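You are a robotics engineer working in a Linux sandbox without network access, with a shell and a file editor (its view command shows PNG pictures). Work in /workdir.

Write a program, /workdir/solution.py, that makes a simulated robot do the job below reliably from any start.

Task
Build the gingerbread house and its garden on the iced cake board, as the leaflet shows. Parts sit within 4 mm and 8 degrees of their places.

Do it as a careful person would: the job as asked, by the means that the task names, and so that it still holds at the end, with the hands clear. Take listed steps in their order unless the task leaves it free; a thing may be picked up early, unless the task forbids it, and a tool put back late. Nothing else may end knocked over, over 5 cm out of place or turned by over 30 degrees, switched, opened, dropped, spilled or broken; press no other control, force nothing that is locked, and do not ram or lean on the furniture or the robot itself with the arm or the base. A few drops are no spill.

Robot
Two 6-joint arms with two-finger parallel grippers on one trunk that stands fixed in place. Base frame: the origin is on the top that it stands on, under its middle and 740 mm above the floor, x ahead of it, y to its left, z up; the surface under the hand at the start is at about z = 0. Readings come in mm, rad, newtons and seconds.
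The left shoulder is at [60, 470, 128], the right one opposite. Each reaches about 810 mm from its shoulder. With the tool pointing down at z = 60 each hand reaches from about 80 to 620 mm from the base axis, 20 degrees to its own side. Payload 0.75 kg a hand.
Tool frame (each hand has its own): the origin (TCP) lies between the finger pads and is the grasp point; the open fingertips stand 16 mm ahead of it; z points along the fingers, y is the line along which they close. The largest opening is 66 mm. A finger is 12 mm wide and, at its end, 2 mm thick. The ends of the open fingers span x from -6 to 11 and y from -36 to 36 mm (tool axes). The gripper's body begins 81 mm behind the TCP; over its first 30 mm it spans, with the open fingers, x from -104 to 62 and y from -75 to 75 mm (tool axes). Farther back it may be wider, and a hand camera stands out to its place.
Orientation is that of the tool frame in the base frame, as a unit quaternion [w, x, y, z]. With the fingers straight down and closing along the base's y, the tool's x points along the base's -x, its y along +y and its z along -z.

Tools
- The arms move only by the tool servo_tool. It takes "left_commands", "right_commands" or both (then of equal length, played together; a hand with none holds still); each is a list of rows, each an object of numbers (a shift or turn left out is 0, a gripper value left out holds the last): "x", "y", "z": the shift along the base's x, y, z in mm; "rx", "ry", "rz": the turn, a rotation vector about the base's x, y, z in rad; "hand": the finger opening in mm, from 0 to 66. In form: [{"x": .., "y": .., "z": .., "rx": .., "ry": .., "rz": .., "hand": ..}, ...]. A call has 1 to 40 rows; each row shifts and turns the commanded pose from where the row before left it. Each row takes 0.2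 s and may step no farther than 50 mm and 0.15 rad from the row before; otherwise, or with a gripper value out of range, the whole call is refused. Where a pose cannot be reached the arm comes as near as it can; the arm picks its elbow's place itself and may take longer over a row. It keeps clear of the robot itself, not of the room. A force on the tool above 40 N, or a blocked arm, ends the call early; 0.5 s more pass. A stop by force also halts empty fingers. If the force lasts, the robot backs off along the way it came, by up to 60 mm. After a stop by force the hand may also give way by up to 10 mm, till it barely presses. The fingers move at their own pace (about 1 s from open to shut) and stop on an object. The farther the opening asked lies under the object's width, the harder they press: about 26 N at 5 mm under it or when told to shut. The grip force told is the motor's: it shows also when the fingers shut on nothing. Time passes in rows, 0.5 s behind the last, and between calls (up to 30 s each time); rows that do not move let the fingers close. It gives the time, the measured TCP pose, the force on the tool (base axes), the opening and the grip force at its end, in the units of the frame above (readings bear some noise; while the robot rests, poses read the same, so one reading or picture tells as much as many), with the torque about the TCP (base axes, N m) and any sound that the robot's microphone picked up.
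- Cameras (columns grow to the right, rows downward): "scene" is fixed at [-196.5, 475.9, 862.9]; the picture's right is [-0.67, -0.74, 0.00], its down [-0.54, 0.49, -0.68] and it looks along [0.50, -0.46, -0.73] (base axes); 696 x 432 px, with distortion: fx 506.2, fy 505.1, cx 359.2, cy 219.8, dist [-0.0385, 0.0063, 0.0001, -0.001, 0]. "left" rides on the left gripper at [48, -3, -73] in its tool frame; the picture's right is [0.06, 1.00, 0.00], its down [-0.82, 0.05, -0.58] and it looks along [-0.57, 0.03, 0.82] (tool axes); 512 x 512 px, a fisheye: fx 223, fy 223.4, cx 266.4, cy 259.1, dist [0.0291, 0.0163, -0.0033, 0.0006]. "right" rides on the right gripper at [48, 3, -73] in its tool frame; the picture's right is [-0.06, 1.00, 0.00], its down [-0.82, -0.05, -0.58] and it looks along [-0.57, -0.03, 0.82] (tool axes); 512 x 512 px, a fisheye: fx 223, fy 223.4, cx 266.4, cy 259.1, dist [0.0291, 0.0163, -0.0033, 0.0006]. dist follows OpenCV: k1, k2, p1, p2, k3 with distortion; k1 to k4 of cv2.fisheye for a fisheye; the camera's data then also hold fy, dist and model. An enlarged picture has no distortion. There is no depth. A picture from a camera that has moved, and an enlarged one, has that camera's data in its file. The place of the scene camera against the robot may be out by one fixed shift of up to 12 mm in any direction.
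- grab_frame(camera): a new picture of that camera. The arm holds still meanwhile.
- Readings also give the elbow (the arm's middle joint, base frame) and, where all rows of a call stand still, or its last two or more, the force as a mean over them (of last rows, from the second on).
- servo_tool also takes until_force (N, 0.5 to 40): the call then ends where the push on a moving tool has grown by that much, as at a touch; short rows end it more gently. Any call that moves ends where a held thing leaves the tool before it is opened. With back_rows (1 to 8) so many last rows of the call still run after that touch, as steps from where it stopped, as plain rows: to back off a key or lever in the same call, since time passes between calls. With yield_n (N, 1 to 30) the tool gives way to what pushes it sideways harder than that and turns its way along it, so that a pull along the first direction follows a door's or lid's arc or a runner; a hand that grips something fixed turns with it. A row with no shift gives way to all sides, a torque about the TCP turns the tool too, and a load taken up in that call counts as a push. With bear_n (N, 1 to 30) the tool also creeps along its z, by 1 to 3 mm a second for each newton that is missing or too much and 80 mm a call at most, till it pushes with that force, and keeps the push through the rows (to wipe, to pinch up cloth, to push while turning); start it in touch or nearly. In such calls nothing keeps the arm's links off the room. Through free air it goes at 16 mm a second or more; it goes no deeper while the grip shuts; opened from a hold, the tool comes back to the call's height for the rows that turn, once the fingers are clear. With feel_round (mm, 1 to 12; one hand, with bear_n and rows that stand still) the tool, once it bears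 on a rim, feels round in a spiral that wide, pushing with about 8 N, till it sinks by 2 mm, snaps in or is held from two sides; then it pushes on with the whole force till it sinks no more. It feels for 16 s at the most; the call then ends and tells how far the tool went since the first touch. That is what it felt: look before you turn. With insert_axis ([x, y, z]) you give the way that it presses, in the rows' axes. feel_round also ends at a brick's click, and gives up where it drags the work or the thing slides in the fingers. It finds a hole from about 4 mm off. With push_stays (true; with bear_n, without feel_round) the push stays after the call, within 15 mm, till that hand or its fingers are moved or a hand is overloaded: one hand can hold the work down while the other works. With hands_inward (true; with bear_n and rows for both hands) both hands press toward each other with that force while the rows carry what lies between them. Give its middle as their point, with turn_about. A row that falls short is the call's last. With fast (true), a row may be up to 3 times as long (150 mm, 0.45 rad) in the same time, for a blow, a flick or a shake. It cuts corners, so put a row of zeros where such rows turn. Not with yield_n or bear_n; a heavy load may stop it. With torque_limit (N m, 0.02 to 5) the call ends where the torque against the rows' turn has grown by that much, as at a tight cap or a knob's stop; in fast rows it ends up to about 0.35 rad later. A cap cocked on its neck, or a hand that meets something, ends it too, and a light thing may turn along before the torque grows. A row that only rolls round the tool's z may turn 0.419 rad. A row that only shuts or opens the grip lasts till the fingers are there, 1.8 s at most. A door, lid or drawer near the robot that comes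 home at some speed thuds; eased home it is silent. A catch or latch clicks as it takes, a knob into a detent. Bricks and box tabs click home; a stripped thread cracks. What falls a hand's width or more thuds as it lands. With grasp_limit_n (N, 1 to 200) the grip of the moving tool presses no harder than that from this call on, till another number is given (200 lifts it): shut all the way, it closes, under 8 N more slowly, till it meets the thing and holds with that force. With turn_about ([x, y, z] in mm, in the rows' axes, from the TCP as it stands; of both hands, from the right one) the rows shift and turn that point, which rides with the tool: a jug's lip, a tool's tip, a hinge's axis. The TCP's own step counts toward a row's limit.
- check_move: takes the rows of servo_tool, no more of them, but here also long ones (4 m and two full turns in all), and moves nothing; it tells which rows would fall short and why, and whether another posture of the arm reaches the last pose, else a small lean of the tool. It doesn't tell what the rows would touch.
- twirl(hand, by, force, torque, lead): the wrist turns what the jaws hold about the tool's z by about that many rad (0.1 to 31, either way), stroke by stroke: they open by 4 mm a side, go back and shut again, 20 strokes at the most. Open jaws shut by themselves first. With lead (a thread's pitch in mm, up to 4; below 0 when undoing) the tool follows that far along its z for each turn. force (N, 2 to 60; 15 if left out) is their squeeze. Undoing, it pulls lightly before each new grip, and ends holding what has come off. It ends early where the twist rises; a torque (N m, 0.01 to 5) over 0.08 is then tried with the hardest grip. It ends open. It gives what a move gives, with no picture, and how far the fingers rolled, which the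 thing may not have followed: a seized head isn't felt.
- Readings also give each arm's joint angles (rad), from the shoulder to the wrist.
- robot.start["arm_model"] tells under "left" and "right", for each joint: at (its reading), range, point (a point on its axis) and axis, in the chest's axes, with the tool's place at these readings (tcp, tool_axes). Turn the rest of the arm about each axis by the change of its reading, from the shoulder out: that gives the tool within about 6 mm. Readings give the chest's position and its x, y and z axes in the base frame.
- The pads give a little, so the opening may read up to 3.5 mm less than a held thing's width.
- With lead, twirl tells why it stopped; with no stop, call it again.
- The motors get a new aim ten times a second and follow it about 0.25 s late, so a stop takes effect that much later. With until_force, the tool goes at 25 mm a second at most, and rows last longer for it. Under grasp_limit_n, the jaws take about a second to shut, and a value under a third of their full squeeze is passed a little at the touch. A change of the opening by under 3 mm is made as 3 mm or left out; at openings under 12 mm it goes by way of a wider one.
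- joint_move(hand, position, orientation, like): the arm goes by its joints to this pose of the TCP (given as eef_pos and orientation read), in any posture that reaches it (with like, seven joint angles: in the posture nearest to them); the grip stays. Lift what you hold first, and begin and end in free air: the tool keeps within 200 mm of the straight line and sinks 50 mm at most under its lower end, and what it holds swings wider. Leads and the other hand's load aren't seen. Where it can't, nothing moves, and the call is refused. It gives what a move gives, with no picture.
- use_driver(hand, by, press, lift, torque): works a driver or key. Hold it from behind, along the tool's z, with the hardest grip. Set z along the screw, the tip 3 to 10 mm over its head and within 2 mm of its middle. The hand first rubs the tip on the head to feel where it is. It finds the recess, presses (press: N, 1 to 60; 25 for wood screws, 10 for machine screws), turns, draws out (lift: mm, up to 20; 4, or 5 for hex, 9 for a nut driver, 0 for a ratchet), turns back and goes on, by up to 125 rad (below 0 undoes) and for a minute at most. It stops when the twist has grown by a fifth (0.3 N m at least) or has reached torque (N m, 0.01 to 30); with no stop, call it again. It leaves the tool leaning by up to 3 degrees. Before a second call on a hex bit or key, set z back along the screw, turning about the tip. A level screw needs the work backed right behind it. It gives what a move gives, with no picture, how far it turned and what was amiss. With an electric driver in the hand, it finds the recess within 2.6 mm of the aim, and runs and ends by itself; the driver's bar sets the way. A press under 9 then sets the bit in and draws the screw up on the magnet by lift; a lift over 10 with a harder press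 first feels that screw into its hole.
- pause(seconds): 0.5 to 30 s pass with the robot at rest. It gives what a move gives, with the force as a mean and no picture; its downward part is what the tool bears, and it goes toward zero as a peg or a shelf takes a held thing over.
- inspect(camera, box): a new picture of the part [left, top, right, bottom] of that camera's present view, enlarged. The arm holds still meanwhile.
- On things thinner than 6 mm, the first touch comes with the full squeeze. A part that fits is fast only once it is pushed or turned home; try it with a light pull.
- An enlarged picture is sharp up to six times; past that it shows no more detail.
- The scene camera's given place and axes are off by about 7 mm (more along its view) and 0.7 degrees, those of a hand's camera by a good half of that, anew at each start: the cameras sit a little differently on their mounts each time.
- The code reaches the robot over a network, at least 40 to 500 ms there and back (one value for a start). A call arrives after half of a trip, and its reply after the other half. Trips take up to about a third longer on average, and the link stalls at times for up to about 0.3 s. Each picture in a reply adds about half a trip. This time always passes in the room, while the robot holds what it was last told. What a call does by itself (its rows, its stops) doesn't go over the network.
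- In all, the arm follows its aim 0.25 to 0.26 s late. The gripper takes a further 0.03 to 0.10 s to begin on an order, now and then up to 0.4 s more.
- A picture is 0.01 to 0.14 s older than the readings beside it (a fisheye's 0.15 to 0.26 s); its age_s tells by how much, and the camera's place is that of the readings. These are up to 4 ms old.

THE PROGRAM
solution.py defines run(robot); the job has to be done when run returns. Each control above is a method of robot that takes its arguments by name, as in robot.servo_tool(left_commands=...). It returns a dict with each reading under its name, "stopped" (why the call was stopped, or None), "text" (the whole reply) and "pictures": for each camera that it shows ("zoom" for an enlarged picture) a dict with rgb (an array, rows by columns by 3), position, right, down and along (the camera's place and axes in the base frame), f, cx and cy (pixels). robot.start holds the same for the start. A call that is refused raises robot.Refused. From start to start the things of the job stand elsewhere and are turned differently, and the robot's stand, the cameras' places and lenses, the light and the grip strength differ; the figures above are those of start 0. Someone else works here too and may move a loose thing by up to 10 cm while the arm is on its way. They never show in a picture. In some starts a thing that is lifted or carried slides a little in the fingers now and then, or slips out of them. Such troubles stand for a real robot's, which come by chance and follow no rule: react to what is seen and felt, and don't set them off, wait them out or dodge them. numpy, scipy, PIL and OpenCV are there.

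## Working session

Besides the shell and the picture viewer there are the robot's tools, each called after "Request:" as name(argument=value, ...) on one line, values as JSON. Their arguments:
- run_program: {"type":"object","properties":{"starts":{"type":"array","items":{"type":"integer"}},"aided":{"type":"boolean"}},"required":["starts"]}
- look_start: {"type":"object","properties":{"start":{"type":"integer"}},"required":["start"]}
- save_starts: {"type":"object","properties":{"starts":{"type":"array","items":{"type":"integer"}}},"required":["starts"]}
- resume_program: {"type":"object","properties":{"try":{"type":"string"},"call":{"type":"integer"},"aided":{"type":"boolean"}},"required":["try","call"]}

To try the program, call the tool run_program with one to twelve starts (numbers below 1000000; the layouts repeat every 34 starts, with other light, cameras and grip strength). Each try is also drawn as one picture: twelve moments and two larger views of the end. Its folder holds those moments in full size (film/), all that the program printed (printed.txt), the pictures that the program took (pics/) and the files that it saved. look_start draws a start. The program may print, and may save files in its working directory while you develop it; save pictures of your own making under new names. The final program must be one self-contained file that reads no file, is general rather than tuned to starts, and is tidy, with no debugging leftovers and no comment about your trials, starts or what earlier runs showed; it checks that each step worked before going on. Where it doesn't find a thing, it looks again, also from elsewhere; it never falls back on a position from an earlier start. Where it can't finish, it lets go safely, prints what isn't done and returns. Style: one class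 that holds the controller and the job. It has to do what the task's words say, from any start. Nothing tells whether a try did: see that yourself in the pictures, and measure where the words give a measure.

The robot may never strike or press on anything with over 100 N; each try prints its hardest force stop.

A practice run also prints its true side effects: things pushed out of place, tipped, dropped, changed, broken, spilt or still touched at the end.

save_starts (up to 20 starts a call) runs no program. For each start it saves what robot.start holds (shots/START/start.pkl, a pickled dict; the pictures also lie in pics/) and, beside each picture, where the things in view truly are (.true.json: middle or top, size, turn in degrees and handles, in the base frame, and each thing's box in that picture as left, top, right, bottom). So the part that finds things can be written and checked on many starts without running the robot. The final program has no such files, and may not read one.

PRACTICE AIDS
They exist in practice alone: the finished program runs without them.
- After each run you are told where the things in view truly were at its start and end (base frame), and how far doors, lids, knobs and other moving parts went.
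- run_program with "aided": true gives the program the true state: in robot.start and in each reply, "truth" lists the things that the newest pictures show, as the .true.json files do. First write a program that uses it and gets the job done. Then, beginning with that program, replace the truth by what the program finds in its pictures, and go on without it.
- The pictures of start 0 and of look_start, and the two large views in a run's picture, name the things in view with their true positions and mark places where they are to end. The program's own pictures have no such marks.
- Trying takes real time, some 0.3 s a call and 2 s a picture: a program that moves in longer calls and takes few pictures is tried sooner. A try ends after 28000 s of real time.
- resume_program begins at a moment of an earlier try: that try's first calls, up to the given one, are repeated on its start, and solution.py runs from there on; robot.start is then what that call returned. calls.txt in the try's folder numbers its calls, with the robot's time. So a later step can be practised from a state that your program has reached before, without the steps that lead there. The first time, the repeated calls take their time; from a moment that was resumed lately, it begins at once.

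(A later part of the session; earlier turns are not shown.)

View /workdir/tmp/a.png

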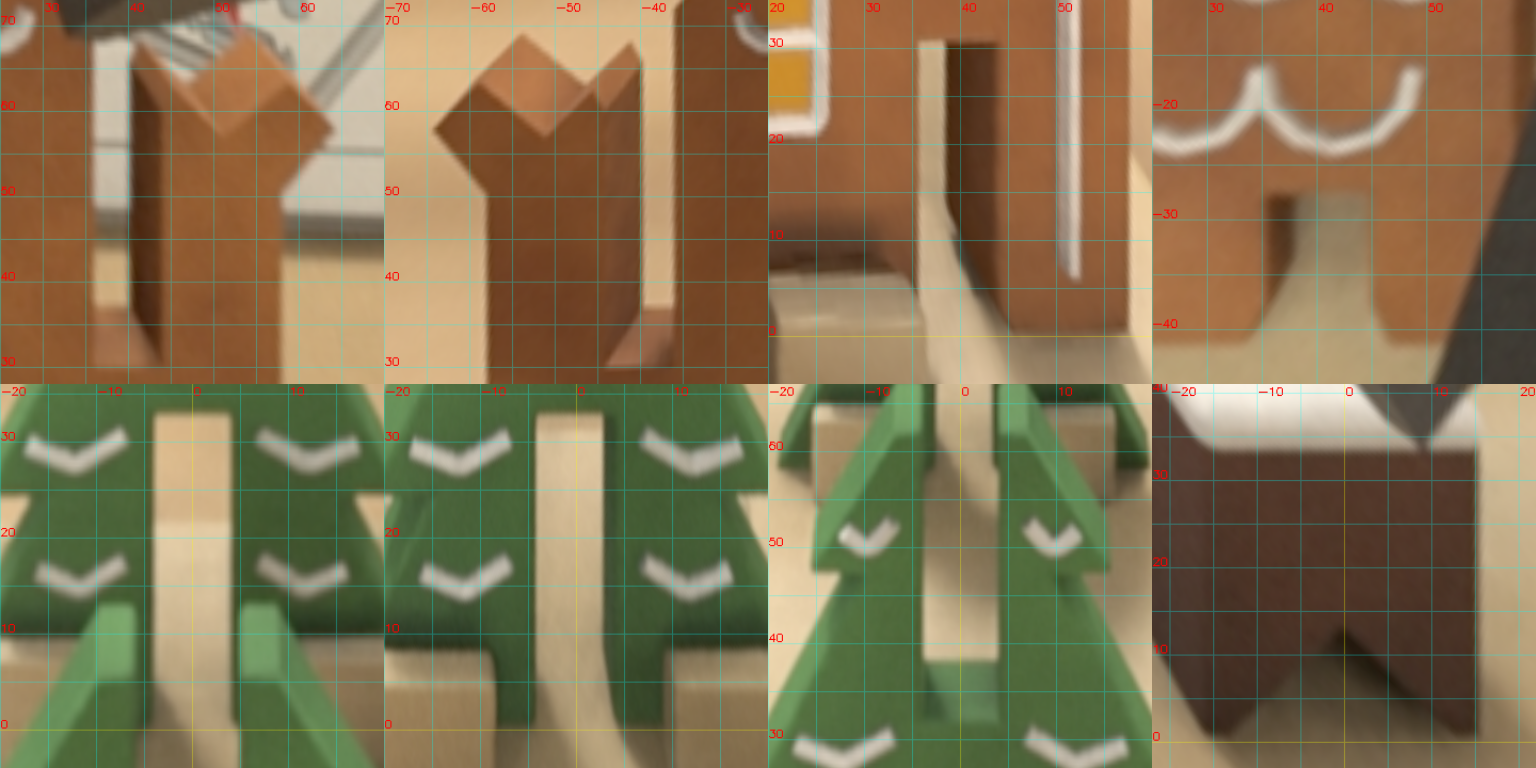

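```bash
cd /workdir && ls -la && wc -l src/*.py dev/*.py && cat src/geo.py
```

```text
total 56
drwxr-xr-x  9 agent agent  4096 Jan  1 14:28 .
drwxr-xr-x 22 root  root   4096 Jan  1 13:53 ..
drwxr-xr-x  2 agent agent  4096 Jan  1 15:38 dev
drwxr-xr-x  2 agent agent  4096 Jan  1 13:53 pics
drwxr-xr-x 13 agent agent  4096 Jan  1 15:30 runs
drwxr-xr-x 22 agent agent  4096 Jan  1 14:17 shots
-rw-r--r--  1 agent agent 14022 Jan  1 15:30 solution.py
drwxr-xr-x  2 agent agent  4096 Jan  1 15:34 src
drwxr-xr-x  3 agent agent  4096 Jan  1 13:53 start0
drwxr-xr-x  2 agent agent  4096 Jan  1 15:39 tmp
   60 src/arm.py
  186 src/geo.py
  159 src/vision.py
  139 src/world.py
   26 dev/boardfit.py
   25 dev/boardfit2.py
   40 dev/cam.py
   66 dev/dv.py
   43 dev/ekf1.py
   30 dev/exp_fric.py
   26 dev/exp_two.py
   38 dev/explib.py
   35 dev/explib2.py
   22 dev/fingerfit.py
   16 dev/fric1.py
   18 dev/fric2.py
   28 dev/kin0.py
   31 dev/kin1.py
   31 dev/kin2.py
   35 dev/kin3.py
    6 dev/kin4.py
   54 dev/kitfit.py
   32 dev/kitp.py
   11 dev/logwrap.py
   25 dev/rect.py
    5 dev/t.py
  247 dev/vision_old.py
 1434 total
import numpy as np
import cv2
from types import SimpleNamespace as Record
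from scipy.linalg import block_diag
from scipy.spatial import ConvexHull
from scipy.spatial.transform import Rotation


# ---------------------------------------------------------------- poses

def unit(v):
    v = np.asarray(v, float)
    return v / np.maximum(np.linalg.norm(v, axis=-1, keepdims=True), 1e-12)


def turn(vector):
    """Rotation matrix of a rotation vector."""
    return cv2.Rodrigues(np.asarray(vector, float).reshape(3, 1))[0]


def turn_vector(matrix):
    return Rotation.from_matrix(matrix[:3, :3]).as_rotvec()


def pose(x=0.0, y=0.0, z=0.0, yaw=0.0, pitch=0.0, roll=0.0):
    """A shift in mm and turns in degrees about z, then the new y, then the new x."""
    T = np.eye(4)
    T[:3, :3] = Rotation.from_euler('ZYX', [yaw, pitch, roll], degrees=True).as_matrix()
    T[:3, 3] = x, y, z
    return T


def frame(position, axes):
    T = np.eye(4)
    T[:3, :3], T[:3, 3] = axes, position
    return T


def inverse(T):
    return frame(-T[:3, :3].T @ T[:3, 3], T[:3, :3].T)


def carry(T, points):
    return np.asarray(points, float) @ T[:3, :3].T + T[:3, 3]


def nudged(T, step):
    """T shifted by step[:3] and turned about its origin by step[3:], both in the outer axes."""
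    return frame(T[:3, 3] + step[:3], turn(step[3:]) @ T[:3, :3])


def gap(A, B):
    """The step that nudges A to B."""
    return np.r_[B[:3, 3] - A[:3, 3], turn_vector(B[:3, :3] @ A[:3, :3].T)]


def heading(T):
    return np.degrees(np.arctan2(T[1, 0], T[0, 0]))


def spread(*values):
    """Standard deviations of a pose: three in mm and three in degrees (or one of each)."""
    values = np.repeat(values, 6 // len(values)).astype(float)
    return np.r_[values[:3], np.radians(values[3:])]


# ---------------------------------------------------------------- solids

def solid(*groups):
    """A rigid body from groups of (colour, list of point sets); each point set spans a convex piece."""
    pieces, edges = [], []
    for colour, clouds in groups:
        for cloud in clouds:
            cloud = np.asarray(cloud, float)
            hull = ConvexHull(cloud)
            planes = hull.equations[np.unique(hull.equations.round(4) + 0.0, axis=0, return_index=True)[1]]
            middle = (cloud.min(0) + cloud.max(0)) / 2
            for face, corners in enumerate(hull.simplices):
                for k, other in enumerate(hull.neighbors[face]):
                    a, b = hull.equations[face, :3], hull.equations[other, :3]
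                    if other > face and a @ b < 0.9999:
                        edges.append((*cloud[np.delete(corners, k)], a, b, [len(pieces)] * 3))
            pieces.append((planes, middle, np.linalg.norm(cloud - middle, axis=1).max(), colour, cloud))
    planes = np.tile([0.0, 0.0, 0.0, -1.0], (len(pieces), max(len(p[0]) for p in pieces), 1))
    for k, piece in enumerate(pieces):
        planes[k, :len(piece[0])] = piece[0]
    edges = np.array(edges)
    return Record(planes=planes, middles=np.array([p[1] for p in pieces]), radii=np.array([p[2] for p in pieces]),
                  colours=np.array([p[3] for p in pieces]), clouds=[p[4] for p in pieces],
                  corners=np.vstack([p[4] for p in pieces]), edges=edges[:, :4], owners=edges[:, 4, 0].astype(int))


def plate(outline, thickness, y=0.0):
    """A convex outline in x and z, made thick along y."""
    return np.array([(x, y + side * thickness / 2, z) for x, z in outline for side in (-1, 1)], float)


def block(xs, ys, zs):
    return np.array([(x, y, z) for x in xs for y in ys for z in zs], float)


def lathe(rings, x=0.0, y=0.0, sides=20):
    """A round piece about the z axis from (radius, height) pairs."""
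    angles = np.arange(sides) * 2 * np.pi / sides
    return np.array([(x + r * np.cos(a), y + r * np.sin(a), z) for r, z in rings for a in angles])


def mirrored(clouds):
    return [np.asarray(cloud, float) * [side, 1, 1] for cloud in clouds for side in (1, -1)]


def cast(body, T, origin, rays):
    """Distance along each unit ray to the body at pose T (inf where it misses), and the piece that it meets."""
    start, rays = (origin - T[:3, 3]) @ T[:3, :3], rays @ T[:3, :3]
    offsets = body.middles - start
    along = rays @ offsets.T
    ray, piece = np.nonzero(((offsets ** 2).sum(1) - along ** 2 < body.radii ** 2) & (along > -body.radii))
    depth, met = np.full(len(rays), np.inf), np.zeros(len(rays), int)
    if len(ray):
        height = (body.planes[:, :, :3] @ start + body.planes[:, :, 3])[piece]
        rate = np.einsum('npk,nk->np', body.planes[piece, :, :3], rays[ray])
        rate[rate == 0] = 1e-12
        crossing = -height / rate
        enter = np.where(rate < 0, crossing, 0.0).max(1).clip(0)
        hit = np.nonzero(enter < np.where(rate > 0, crossing, np.inf).min(1))[0]
        hit = hit[np.argsort(-enter[hit])]
        depth[ray[hit]], met[ray[hit]] = enter[hit], piece[hit]
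    return depth, met


def rim(body, T, eye, step):
    """Points on the outlines of the body's pieces as seen from eye; step is their spacing as an angle.

    Gives the points, the outward directions (both in the body's frame) and their pieces."""
    eye = (eye - T[:3, 3]) @ T[:3, :3]
    a, b, first, second = body.edges.transpose(1, 0, 2)
    sight = unit((a + b) / 2 - eye)
    on = np.nonzero((first * sight).sum(1) * (second * sight).sum(1) < 0)[0]
    size = np.linalg.norm(np.cross(unit(a[on] - eye), unit(b[on] - eye)), axis=1) / step
    counts = np.floor(size + (on * 0.618) % 1).astype(int)
    edge = np.repeat(on, counts)
    share = (np.arange(len(edge)) - np.repeat(np.cumsum(counts) - counts, counts) + 0.5) / np.repeat(counts, counts)
    points = a[edge] + share[:, None] * (b - a)[edge]
    out = unit(np.cross((b - a)[edge], points - eye))
    out *= np.sign((out * (first + second)[edge]).sum(1))[:, None]
    return points, out, body.owners[edge]


# ---------------------------------------------------------------- cameras

def project(view, points):
    """Pixels of points that are given in the camera's frame."""
    x, y, z = np.moveaxis(points, -1, 0)
    k = view.dist
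    if view.model == 'fisheye':
        r = np.maximum(np.hypot(x, y), 1e-9)
        t = np.arctan2(r, z)
        t2 = np.minimum(t * t, 2.5)
        scale = t * (1 + t2 * (k[0] + t2 * (k[1] + t2 * (k[2] + t2 * k[3])))) / r
        x, y = x * scale, y * scale
    else:
        z = np.maximum(z, 1e-3)
        x, y = x / z, y / z
        if view.model == 'radial':
            r2 = np.minimum(x * x + y * y, 2.0)
            scale = 1 + r2 * (k[0] + r2 * (k[1] + r2 * k[4]))
            x, y = (x * scale + 2 * k[2] * x * y + k[3] * (r2 + 2 * x * x),
                    y * scale + 2 * k[3] * x * y + k[2] * (r2 + 2 * y * y))
    return np.stack([view.f * x + view.cx, view.fy * y + view.cy], -1)


def unproject(view, pixels):
    """Unit rays of pixels, in the camera's frame."""
    pixels = np.asarray(pixels, float).reshape(-1, 1, 2)
    K = np.array([[view.f, 0, view.cx], [0, view.fy, view.cy], [0, 0, 1]])
    undo = cv2.fisheye.undistortPoints if view.model == 'fisheye' else cv2.undistortPoints
    return unit(np.c_[undo(pixels, K, view.dist)[:, 0], np.ones(len(pixels))])


def sample(image, pixels):
    """The image's values at pixels, interpolated; NaN outside of it."""
    flat = np.clip(pixels, -9, 9999).reshape(-1, 2).astype(np.float32)
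    count = len(flat)
    flat = np.vstack([flat, np.zeros((1024 - count % 1024, 2), np.float32)]).reshape(-1, 1024, 2)
    values = cv2.remap(image, flat, None, cv2.INTER_LINEAR, borderMode=cv2.BORDER_CONSTANT, borderValue=(np.nan,) * 4)
    return values.reshape((-1,) + image.shape[2:])[:count].reshape(pixels.shape[:-1] + image.shape[2:])
```

```bash
cd /workdir && cat src/vision.py src/arm.py src/world.py
```

```text
from geo import *

# ---------------------------------------------------------------- pictures

BLUE, WHITE, GINGER, COCOA, GREEN, RED, YELLOW, STRIPED, BLACK, WOOD, OTHER = range(11)


def as_view(picture, tint=(1.0, 1.0, 1.0)):
    """A picture with its camera's lens and its pose as it was read, with the colour cast taken out."""
    axes = np.stack([picture['right'], picture['down'], picture['along']], 1)
    u, _, v = np.linalg.svd(axes)
    model = picture.get('model', 'pinhole')
    return Record(raw=np.asarray(picture['rgb']), rgb=np.asarray(picture['rgb'], np.float32) / np.float32(tint),
                  read=frame(picture['position'], u @ v), model=model, f=float(picture['f']),
                  fy=float(picture.get('fy', picture['f'])), cx=picture['cx'] - 0.5, cy=picture['cy'] - 0.5,
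                  dist=np.array(picture.get('dist', [0.0] * 5), float), masks={})


def ramp(values, low, high):
    return np.clip((values - low) / (high - low), 0, 1)


def likeness(view, colour):
    """How much each pixel looks like one of the kit's colours, from 0 to 1."""
    if colour not in view.masks:
        r, g, b = np.moveaxis(cv2.GaussianBlur(view.rgb, (0, 0), 0.8) + 6, -1, 0)
        warm, deep, top = np.log(r / g), np.log(g / b), np.maximum(r, g)
        view.masks[colour] = {
            BLUE: lambda: ramp(-warm - deep, 0.09, 0.22) * ramp(b, 35, 50),
            WHITE: lambda: ramp(np.abs(warm + deep), 0.36, 0.2) * ramp(np.abs(warm), 0.2, 0.1) * ramp(g, 70, 100),
            GINGER: lambda: ramp(warm, 0.33, 0.48) * ramp(deep, 0.05, 0.2),
            COCOA: lambda: ramp(warm, 0.14, 0.28) * ramp(top, 150, 115) * ramp(warm - deep, -0.08, 0.06),
            GREEN: lambda: ramp(-warm, 0.03, 0.2) * ramp(deep, 0.1, 0.25),
            RED: lambda: ramp(warm - 1.5 * deep.clip(0), 0.3, 0.6) * ramp(r, 50, 70),
            YELLOW: lambda: ramp(deep, 0.7, 1.0) * ramp(warm, 0.55, 0.42),
            STRIPED: lambda: ramp(deep, 0.24, 0.12) * ramp(top, 50, 70),
            BLACK: lambda: ramp(top, 85, 60) * ramp(np.abs(warm), 0.22, 0.14) * ramp(np.abs(deep), 0.3, 0.2),
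            WOOD: lambda: ramp(deep, 0.12, 0.24) * ramp(warm, -0.05, 0.03) * ramp(warm, 0.45, 0.33),
        }[colour]().astype(np.float32)
    return view.masks[colour]


def first_met(things, origin, rays):
    """Depth, colour and thing's number of what each ray meets first."""
    depth, colour, which = np.full(len(rays), np.inf), np.full(len(rays), OTHER), np.full(len(rays), -1)
    for k, thing in enumerate(things):
        d, piece = cast(thing.body, thing.T, origin, rays)
        nearer = d < depth
        depth[nearer], colour[nearer], which[nearer] = d[nearer], thing.body.colours[piece[nearer]], k
    return depth, colour, which


def outline(view, thing, things, spacing=4.0, margin=2.5):
    """Points on the visible outline of a thing, with their outward directions and the colours on both sides."""
    eye = view.T[:3, 3]
    points, out, piece = rim(thing.body, thing.T, eye, spacing / view.f)
    world = carry(thing.T, points)
    local = carry(inverse(view.T), world)
    pixels = project(view, local)
    reach = np.linalg.norm(local, axis=1)
    height, width = view.rgb.shape[:2]
    keep = (local[:, 2] > 0.4 * reach) & (pixels > 3).all(1) & (pixels < [width - 4, height - 4]).all(1)
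    keep &= thing.body.colours[piece] != OTHER
    points, out, piece, world, reach = points[keep], out[keep], piece[keep], world[keep], reach[keep]
    aside = out @ thing.T[:3, :3].T * (reach / view.f)[:, None]
    rays = unit(np.vstack([world, world - margin * aside, world + 0.3 * aside, world + margin * aside]) - eye)
    depth, colour, which = (a.reshape(4, -1) for a in first_met(things, eye, rays))
    own = thing.body.colours[piece]
    keep = (depth[0] > reach - 0.6) & (colour[1] == own) & (colour[2] == colour[3])
    keep &= depth[2:].min(0) > reach * (1 - 3 * margin / view.f) - 2
    keep &= (colour[2] != own) | (depth[2] > reach + 6)
    return Record(view=view, thing=thing, points=points[keep], out=out[keep], inside=own[keep], outside=colour[2][keep])


def in_picture(line):
    """Pixels and outward normals of an outline's points."""
    view = line.view
    T = inverse(view.T) @ line.thing.T
    local = carry(T, line.points)
    pixels = project(view, local)
    along = project(view, local + 0.1 * unit(np.cross(local, line.out @ T[:3, :3].T))) - pixels
    normals = unit(along[:, ::-1] * [1, -1])
    outward = project(view, local + 0.1 * line.out @ T[:3, :3].T) - pixels
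    return pixels, normals * np.sign((normals * outward).sum(1))[:, None]


def find_edges(line, reach):
    """Looks along each outline point's normal, up to reach pixels, for the edge of its colour."""
    view, half = line.view, 3
    pixels, normals = in_picture(line)
    count = len(pixels)
    steps = np.arange(-reach - 2 * half, reach + 2 * half + 1)
    path = pixels[:, None] + steps[:, None] * normals[:, None]
    across = 1.2 * (normals[:, ::-1] * [1, -1])[:, None]
    rgb = sum(sample(view.rgb, path + k * across) for k in (-1, 0, 1)) / 3
    like = np.zeros(path.shape[:2], np.float32)
    for colour in np.unique(line.inside):
        like[line.inside == colour] = sample(likeness(view, colour), path[line.inside == colour])
    dark = sample(likeness(view, BLACK), path)

    def sides(values):
        inner = sum(values[:, half - k:values.shape[1] - half - k] for k in range(1, half + 1)) / half
        return inner, sum(values[:, half + k:values.shape[1] - half + k] for k in range(1, half + 1)) / half

    inner, outer = sides(like)
    mix = rgb - 0.6 * rgb.mean(-1, keepdims=True)
    before, after = sides(mix)
    contrast = np.linalg.norm(before - after, axis=-1)
    same = (line.inside == line.outside)[:, None]
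    score = np.where(same, np.minimum(inner, outer) * ramp(contrast, 2, 14), inner - outer)
    score = np.nan_to_num(score * np.where((line.outside == BLACK)[:, None], 1, 1 - sides(dark)[1]))[:, half:-half]
    offsets = steps[2 * half:-2 * half]
    best = np.argmax(score * np.exp(-0.5 * (offsets / (reach + 1.0)) ** 2), axis=1)
    rows = np.arange(count)
    way = unit((before - after)[rows, best + half])
    slope = np.nan_to_num(-np.gradient((mix * way[:, None]).sum(-1), axis=1)).clip(0)
    slope = cv2.GaussianBlur(slope, (5, 1), 0.9) if count else slope
    near = best[:, None] + 2 * half + np.arange(-2, 3)
    peak = near[rows, np.argmax(slope[rows[:, None], near], axis=1)]
    left, middle, right = (slope[rows, peak + k] for k in (-1, 0, 1))
    bend = 2 * middle - left - right
    line.found = (score[rows, best] > 0.35) & (middle >= left) & (middle >= right) & (bend > 1e-3)
    line.offsets = steps[peak] + 0.5 * (right - left) / np.maximum(bend, 1e-3)
    line.targets, line.normals = pixels + line.offsets[:, None] * normals, normals
    return line


def pixel_rates(view, world):
    """How the pixels of points move as the points move along the outer axes."""
    local = carry(inverse(view.T), world)
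    return np.stack([project(view, local + 0.05 * axis) - project(view, local - 0.05 * axis)
                     for axis in view.T[:3, :3]], -1) / 0.1


def stencil(view, thing, things, widths=(2, 5, 9), limit=400):
    """Points just within and just around a thing's outline, with the colour that they have or lack."""
    line = outline(view, thing, things, spacing=3.0)
    keep = line.inside != line.outside
    eye, world = view.T[:3, 3], carry(thing.T, line.points[keep])
    aside = line.out[keep] @ thing.T[:3, :3].T * np.linalg.norm(world - eye, axis=1)[:, None] / view.f
    steps = np.r_[widths, np.negative(widths)]
    points = (world + steps[:, None, None] * aside).reshape(-1, 3)
    colours, within = np.tile(line.inside[keep], len(steps)), np.repeat(steps < 0, len(world))
    met = first_met(things, eye, unit(points - eye))[1]
    chosen = np.nonzero((met == colours) == within)[0]
    chosen = np.random.default_rng(0).permutation(chosen)[:limit]
    within = within[chosen]
    weights = np.where(within, 1 / max(within.sum(), 8), -1 / max((~within).sum(), 8))
    return Record(view=view, points=points[chosen], colours=colours[chosen], weights=weights)


def agreement(marks, moved=None):
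    """How well a stencil fits its picture, up to 1; moved holds its points for many poses."""
    pixels = project(marks.view, carry(inverse(marks.view.T), marks.points if moved is None else moved))
    total = np.zeros(pixels.shape[:-2])
    for colour in np.unique(marks.colours):
        own = marks.colours == colour
        total += np.nan_to_num(sample(likeness(marks.view, colour), pixels[..., own, :])) @ marks.weights[own]
    return total
from geo import *

# ---------------------------------------------------------------- the arms

SIDE = {'left': -1, 'right': 1}
UPPER_ARM, FOREARM, HAND = (59.55, 300.0), 300.0, 200.0
TOOL_AXES = np.array([[0.0, 0, 1], [0, 1, 0], [-1, 0, 0]])
DOWN = pose(pitch=180)


def links(hand, q):
    """The frames of the six joints and of the tool at the joint angles q."""
    s, (waist, shoulder, elbow, twist, wrist, roll) = SIDE[hand], q
    steps = [((60, -470 * s, 128), (0, 0, s * waist)), ((0, 0, 0), (0, shoulder, 0)),
             ((UPPER_ARM[0], 0, UPPER_ARM[1]), (0, elbow - np.pi / 2, 0)), ((FOREARM, 0, 0), (s * twist, 0, 0)),
             ((0, 0, 0), (0, wrist, 0)), ((0, 0, 0), (s * roll, 0, 0))]
    frames = [np.eye(4)]
    for shift, vector in steps:
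        frames.append(frames[-1] @ frame(shift, turn(vector)))
    return frames[1:] + [frames[-1] @ frame((HAND, 0, 0), TOOL_AXES)]


def forward(hand, q):
    return links(hand, q)[-1]


def jacobian(hand, q):
    """How the tool shifts and turns with each joint."""
    frames, s = links(hand, q), SIDE[hand]
    axes = np.array([sign * T[:3, k] for T, k, sign in zip(frames, (2, 1, 1, 0, 1, 0), (s, 1, 1, s, 1, s))])
    return np.c_[np.cross(axes, frames[-1][:3, 3] - np.array([T[:3, 3] for T in frames[:6]])), axes].T


def backward(hand, T):
    """The joint angles, elbow up, that give the tool's pose T; beyond its reach the arm is stretched out."""
    s, upper = SIDE[hand], np.hypot(*UPPER_ARM)
    x, y, z = T[:3, 3] - HAND * T[:3, 2] - [60, -470 * s, 128]
    span, lean = np.sqrt(x * x + y * y + z * z), np.arctan2(*UPPER_ARM)
    at_shoulder = np.arccos(np.clip((upper ** 2 + span ** 2 - FOREARM ** 2) / (2 * upper * span), -1, 1))
    bend = np.arccos(np.clip((span ** 2 - upper ** 2 - FOREARM ** 2) / (2 * upper * FOREARM), -1, 1))
    waist, shoulder, elbow = np.arctan2(y, x), np.arctan2(np.hypot(x, y), z) - at_shoulder - lean, bend + lean
    M = (turn((0, 0, waist)) @ turn((0, shoulder + elbow - np.pi / 2, 0))).T @ T[:3, :3] @ TOOL_AXES.T
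    return np.array([s * waist, shoulder, elbow, s * np.arctan2(M[1, 0], -M[2, 0]),
                     np.arccos(np.clip(M[0, 0], -1, 1)), s * np.arctan2(M[0, 1], M[0, 2])])


def loads(hand, q):
    """About how hard gravity turns each joint, in N m."""
    frames, s = links(hand, q), SIDE[hand]
    masses = np.array([0.8, 0.4, 0.45, 0.12, 0.65])
    centres = np.array([carry(frames[k], p) for k, p in (
        (1, (20, 0, 210)), (2, (100, 0, 0)), (3, (250, 0, 0)), (4, (45, 0, 10)), (6, (-15, 0, -100)))])
    axes = [sign * T[:3, k] for T, k, sign in zip(frames, (2, 1, 1, 0, 1, 0), (s, 1, 1, s, 1, s))]
    return np.array([axes[j] @ np.cross(masses[max(j - 1, 0):] @ (centres[max(j - 1, 0):] - frames[j][:3, 3]),
                                        (0, 0, -9.81e-3)) for j in range(6)])


def error_shares(hand, q):
    """How the joints' true angles differ from their readings: by fixed offsets, and by giving under load."""
    return np.c_[np.eye(6), np.diag(loads(hand, q) - [0, 7, 5, 0, 0, 0])[:, 1:5]]
from vision import *
from arm import *

# ---------------------------------------------------------------- what the robot believes
# Arms, cameras and things form a tree of frames. One Kalman filter holds the errors of all of them.


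def add_node(belief, parent, local, sigma=None, **more):
    """A new frame at local on its parent; with sigma, its pose is among the unknowns."""
    item = Record(parent=parent, local=local, slot=None, **more)
    if sigma is not None:
        item.slot = slice(len(belief.P), len(belief.P) + len(sigma))
        belief.P = block_diag(belief.P, np.diag(sigma ** 2))
    belief.nodes.append(item)
    settle(belief)
    return item


def about(rates, lever):
    """Shifts and turns of a rigid body, taken at a point that lies lever away."""
    return np.vstack([rates[:3] + np.cross(rates[3:].T, lever).T, rates[3:]])


def settle(belief):
    """Works out each frame's pose T, and the rates at which it moves with the unknowns."""
    def depth(item):
        return 0 if item.parent is None else 1 + depth(item.parent)

    for item in sorted(belief.nodes, key=depth):
        item.rates = np.zeros((6, len(belief.P)))
        if hasattr(item, 'q'):
            shares = error_shares(item.hand, item.q)
            q = item.q + shares @ item.local
            item.T, item.rates[:, item.slot] = forward(item.hand, q), jacobian(item.hand, q) @ shares
            continue
        base = np.eye(4) if item.parent is None else item.parent.T
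        item.T = base @ item.local
        if item.parent is not None:
            item.rates = about(item.parent.rates, item.T[:3, 3] - base[:3, 3])
        if item.slot is not None:
            item.rates[:3, item.slot][:, :3] = item.rates[3:, item.slot][:, 3:] = base[:3, :3]
    for view in belief.views:
        view.T = view.camera.T


def shift(belief, step):
    for item in belief.nodes:
        if item.slot is not None:
            item.local = item.local + step[item.slot] if hasattr(item, 'q') else nudged(item.local, step[item.slot])
    settle(belief)


def loosen(belief, item, sigma, axes=np.eye(3), keep=1.0, pivot=(0, 0, 0)):
    """Adds doubt about a frame's pose along the given axes of its parent, with turns about pivot on the frame."""
    belief.P[item.slot] *= keep
    belief.P[:, item.slot] *= keep
    root = about(np.kron(np.eye(2), axes) * sigma, -item.local[:3, :3] @ pivot)
    belief.P[item.slot, item.slot] += root @ root.T


def reparent(belief, item, parent):
    """Hangs a frame on another parent, where it is; the doubt about it goes along."""
    base = np.eye(4) if parent is None else parent.T
    own = item.rates - (0 if parent is None else about(parent.rates, item.T[:3, 3] - base[:3, 3]))
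    change = np.eye(len(belief.P))
    change[item.slot] = np.kron(np.eye(2), base[:3, :3].T) @ own
    belief.P = change @ belief.P @ change.T
    item.parent, item.local = parent, inverse(base) @ item.T
    loosen(belief, item, spread(0.05, 0.05))
    settle(belief)


def relative_rates(view, thing, point):
    """How a thing moves against a camera with the unknowns, as a shift of point and a turn about it."""
    return about(thing.rates, point - thing.T[:3, 3]) - about(view.camera.rates, point - view.T[:3, 3])


def search(belief, pairs, things, tries=1200):
    """The likely change of the unknowns at which the (view, thing) pairs' outlines fit best, and that fit."""
    stencils = [(stencil(view, thing, things, limit=max(120, 400 // len(pairs))), thing) for view, thing in pairs]
    stencils = [(marks, thing, marks.points.mean(0)) for marks, thing in stencils if len(marks.points) > 12]
    if not stencils:
        return np.zeros(len(belief.P)), 0.0
    rates = [relative_rates(marks.view, thing, centre) for marks, thing, centre in stencils]
    motion = 0
    for (marks, _, centre), rate in zip(stencils, rates):
        moves = pixel_rates(marks.view, marks.points)
        J = np.concatenate([moves, np.cross((marks.points - centre)[:, None], moves)], -1).reshape(-1, 6)
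        motion = motion + rate.T @ (J.T @ J) @ rate / len(marks.points) / len(stencils)
    root = np.linalg.cholesky(belief.P + 1e-12 * np.eye(len(belief.P)))
    sizes, ways = np.linalg.eigh(root.T @ motion @ root)
    sizes, ways = sizes[-6:].clip(0), root @ ways[:, -6:]
    rng = np.random.default_rng(1)
    pool = np.vstack([np.zeros(6), rng.normal(size=(int(np.clip(sizes.sum() * 6, 100, tries)), 6)) * 1.2])
    for pixels in (6.0, 4.0, 2.5, 1.5, 1.0, 0.7):
        fit = 0
        for (marks, _, centre), rate in zip(stencils, rates):
            steps = pool @ (rate @ ways).T
            turns = Rotation.from_rotvec(steps[:, 3:]).as_matrix().transpose(0, 2, 1)
            fit = fit + agreement(marks, (marks.points - centre) @ turns + (centre + steps[:, :3])[:, None])
        order = np.argsort(0.003 * (pool ** 2).sum(1) - fit / len(stencils))
        best, quality = pool[order[0]], fit[order[0]] / len(stencils)
        elite = pool[order[:int(6 * pixels) + 4]]
        scatter = 0.7 * rng.normal(size=(200, 6)) / np.sqrt(2 + sizes / pixels ** 2)
        pool = np.vstack([elite, elite[rng.integers(len(elite), size=200)] + scatter])
    return ways @ best, float(quality)


def evidence(belief, lines, scale):
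    """The normal equations of the edges found, with those that lie far off weighed down."""
    H, g = np.zeros_like(belief.P), np.zeros(len(belief.P))
    for line in lines:
        if line.found.any():
            view, normals = line.view, line.normals[line.found]
            points = carry(line.thing.T, line.points[line.found])
            local = carry(inverse(view.T), points)
            miss = ((line.targets[line.found] - project(view, local)) * normals).sum(1)
            pull = np.einsum('nk,nkj->nj', normals, pixel_rates(view, points))
            J = np.c_[pull, np.cross(points - line.thing.T[:3, 3], pull)]
            noise = 0.6 ** 2 + (0.25 * view.f / np.linalg.norm(local, axis=1)) ** 2
            weight = 1 / (1 + miss ** 2 / (scale ** 2 + noise / 3)) ** 2 / (noise + scale ** 2)
            rate = relative_rates(view, line.thing, line.thing.T[:3, 3])
            H += rate.T @ (J.T @ (J * weight[:, None])) @ rate
            g += rate.T @ (J.T @ (weight * miss))
    return H, g


def refine(belief, pairs, things, moved, reaches=(5, 3, 2)):
    """Fits the unknowns, which have been moved from their prior, to the pairs' edges; gives the outlines."""
    for reach in reaches:
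        lines = [find_edges(outline(view, thing, things), reach) for view, thing in pairs]
        for _ in range(3):
            H, g = evidence(belief, lines, reach / 4)
            after = np.linalg.solve(np.eye(len(g)) + belief.P @ H, belief.P)
            step = after @ (g + H @ moved) - moved
            shift(belief, step)
            moved = moved + step
    belief.P = (after + after.T) / 2
    return lines
```

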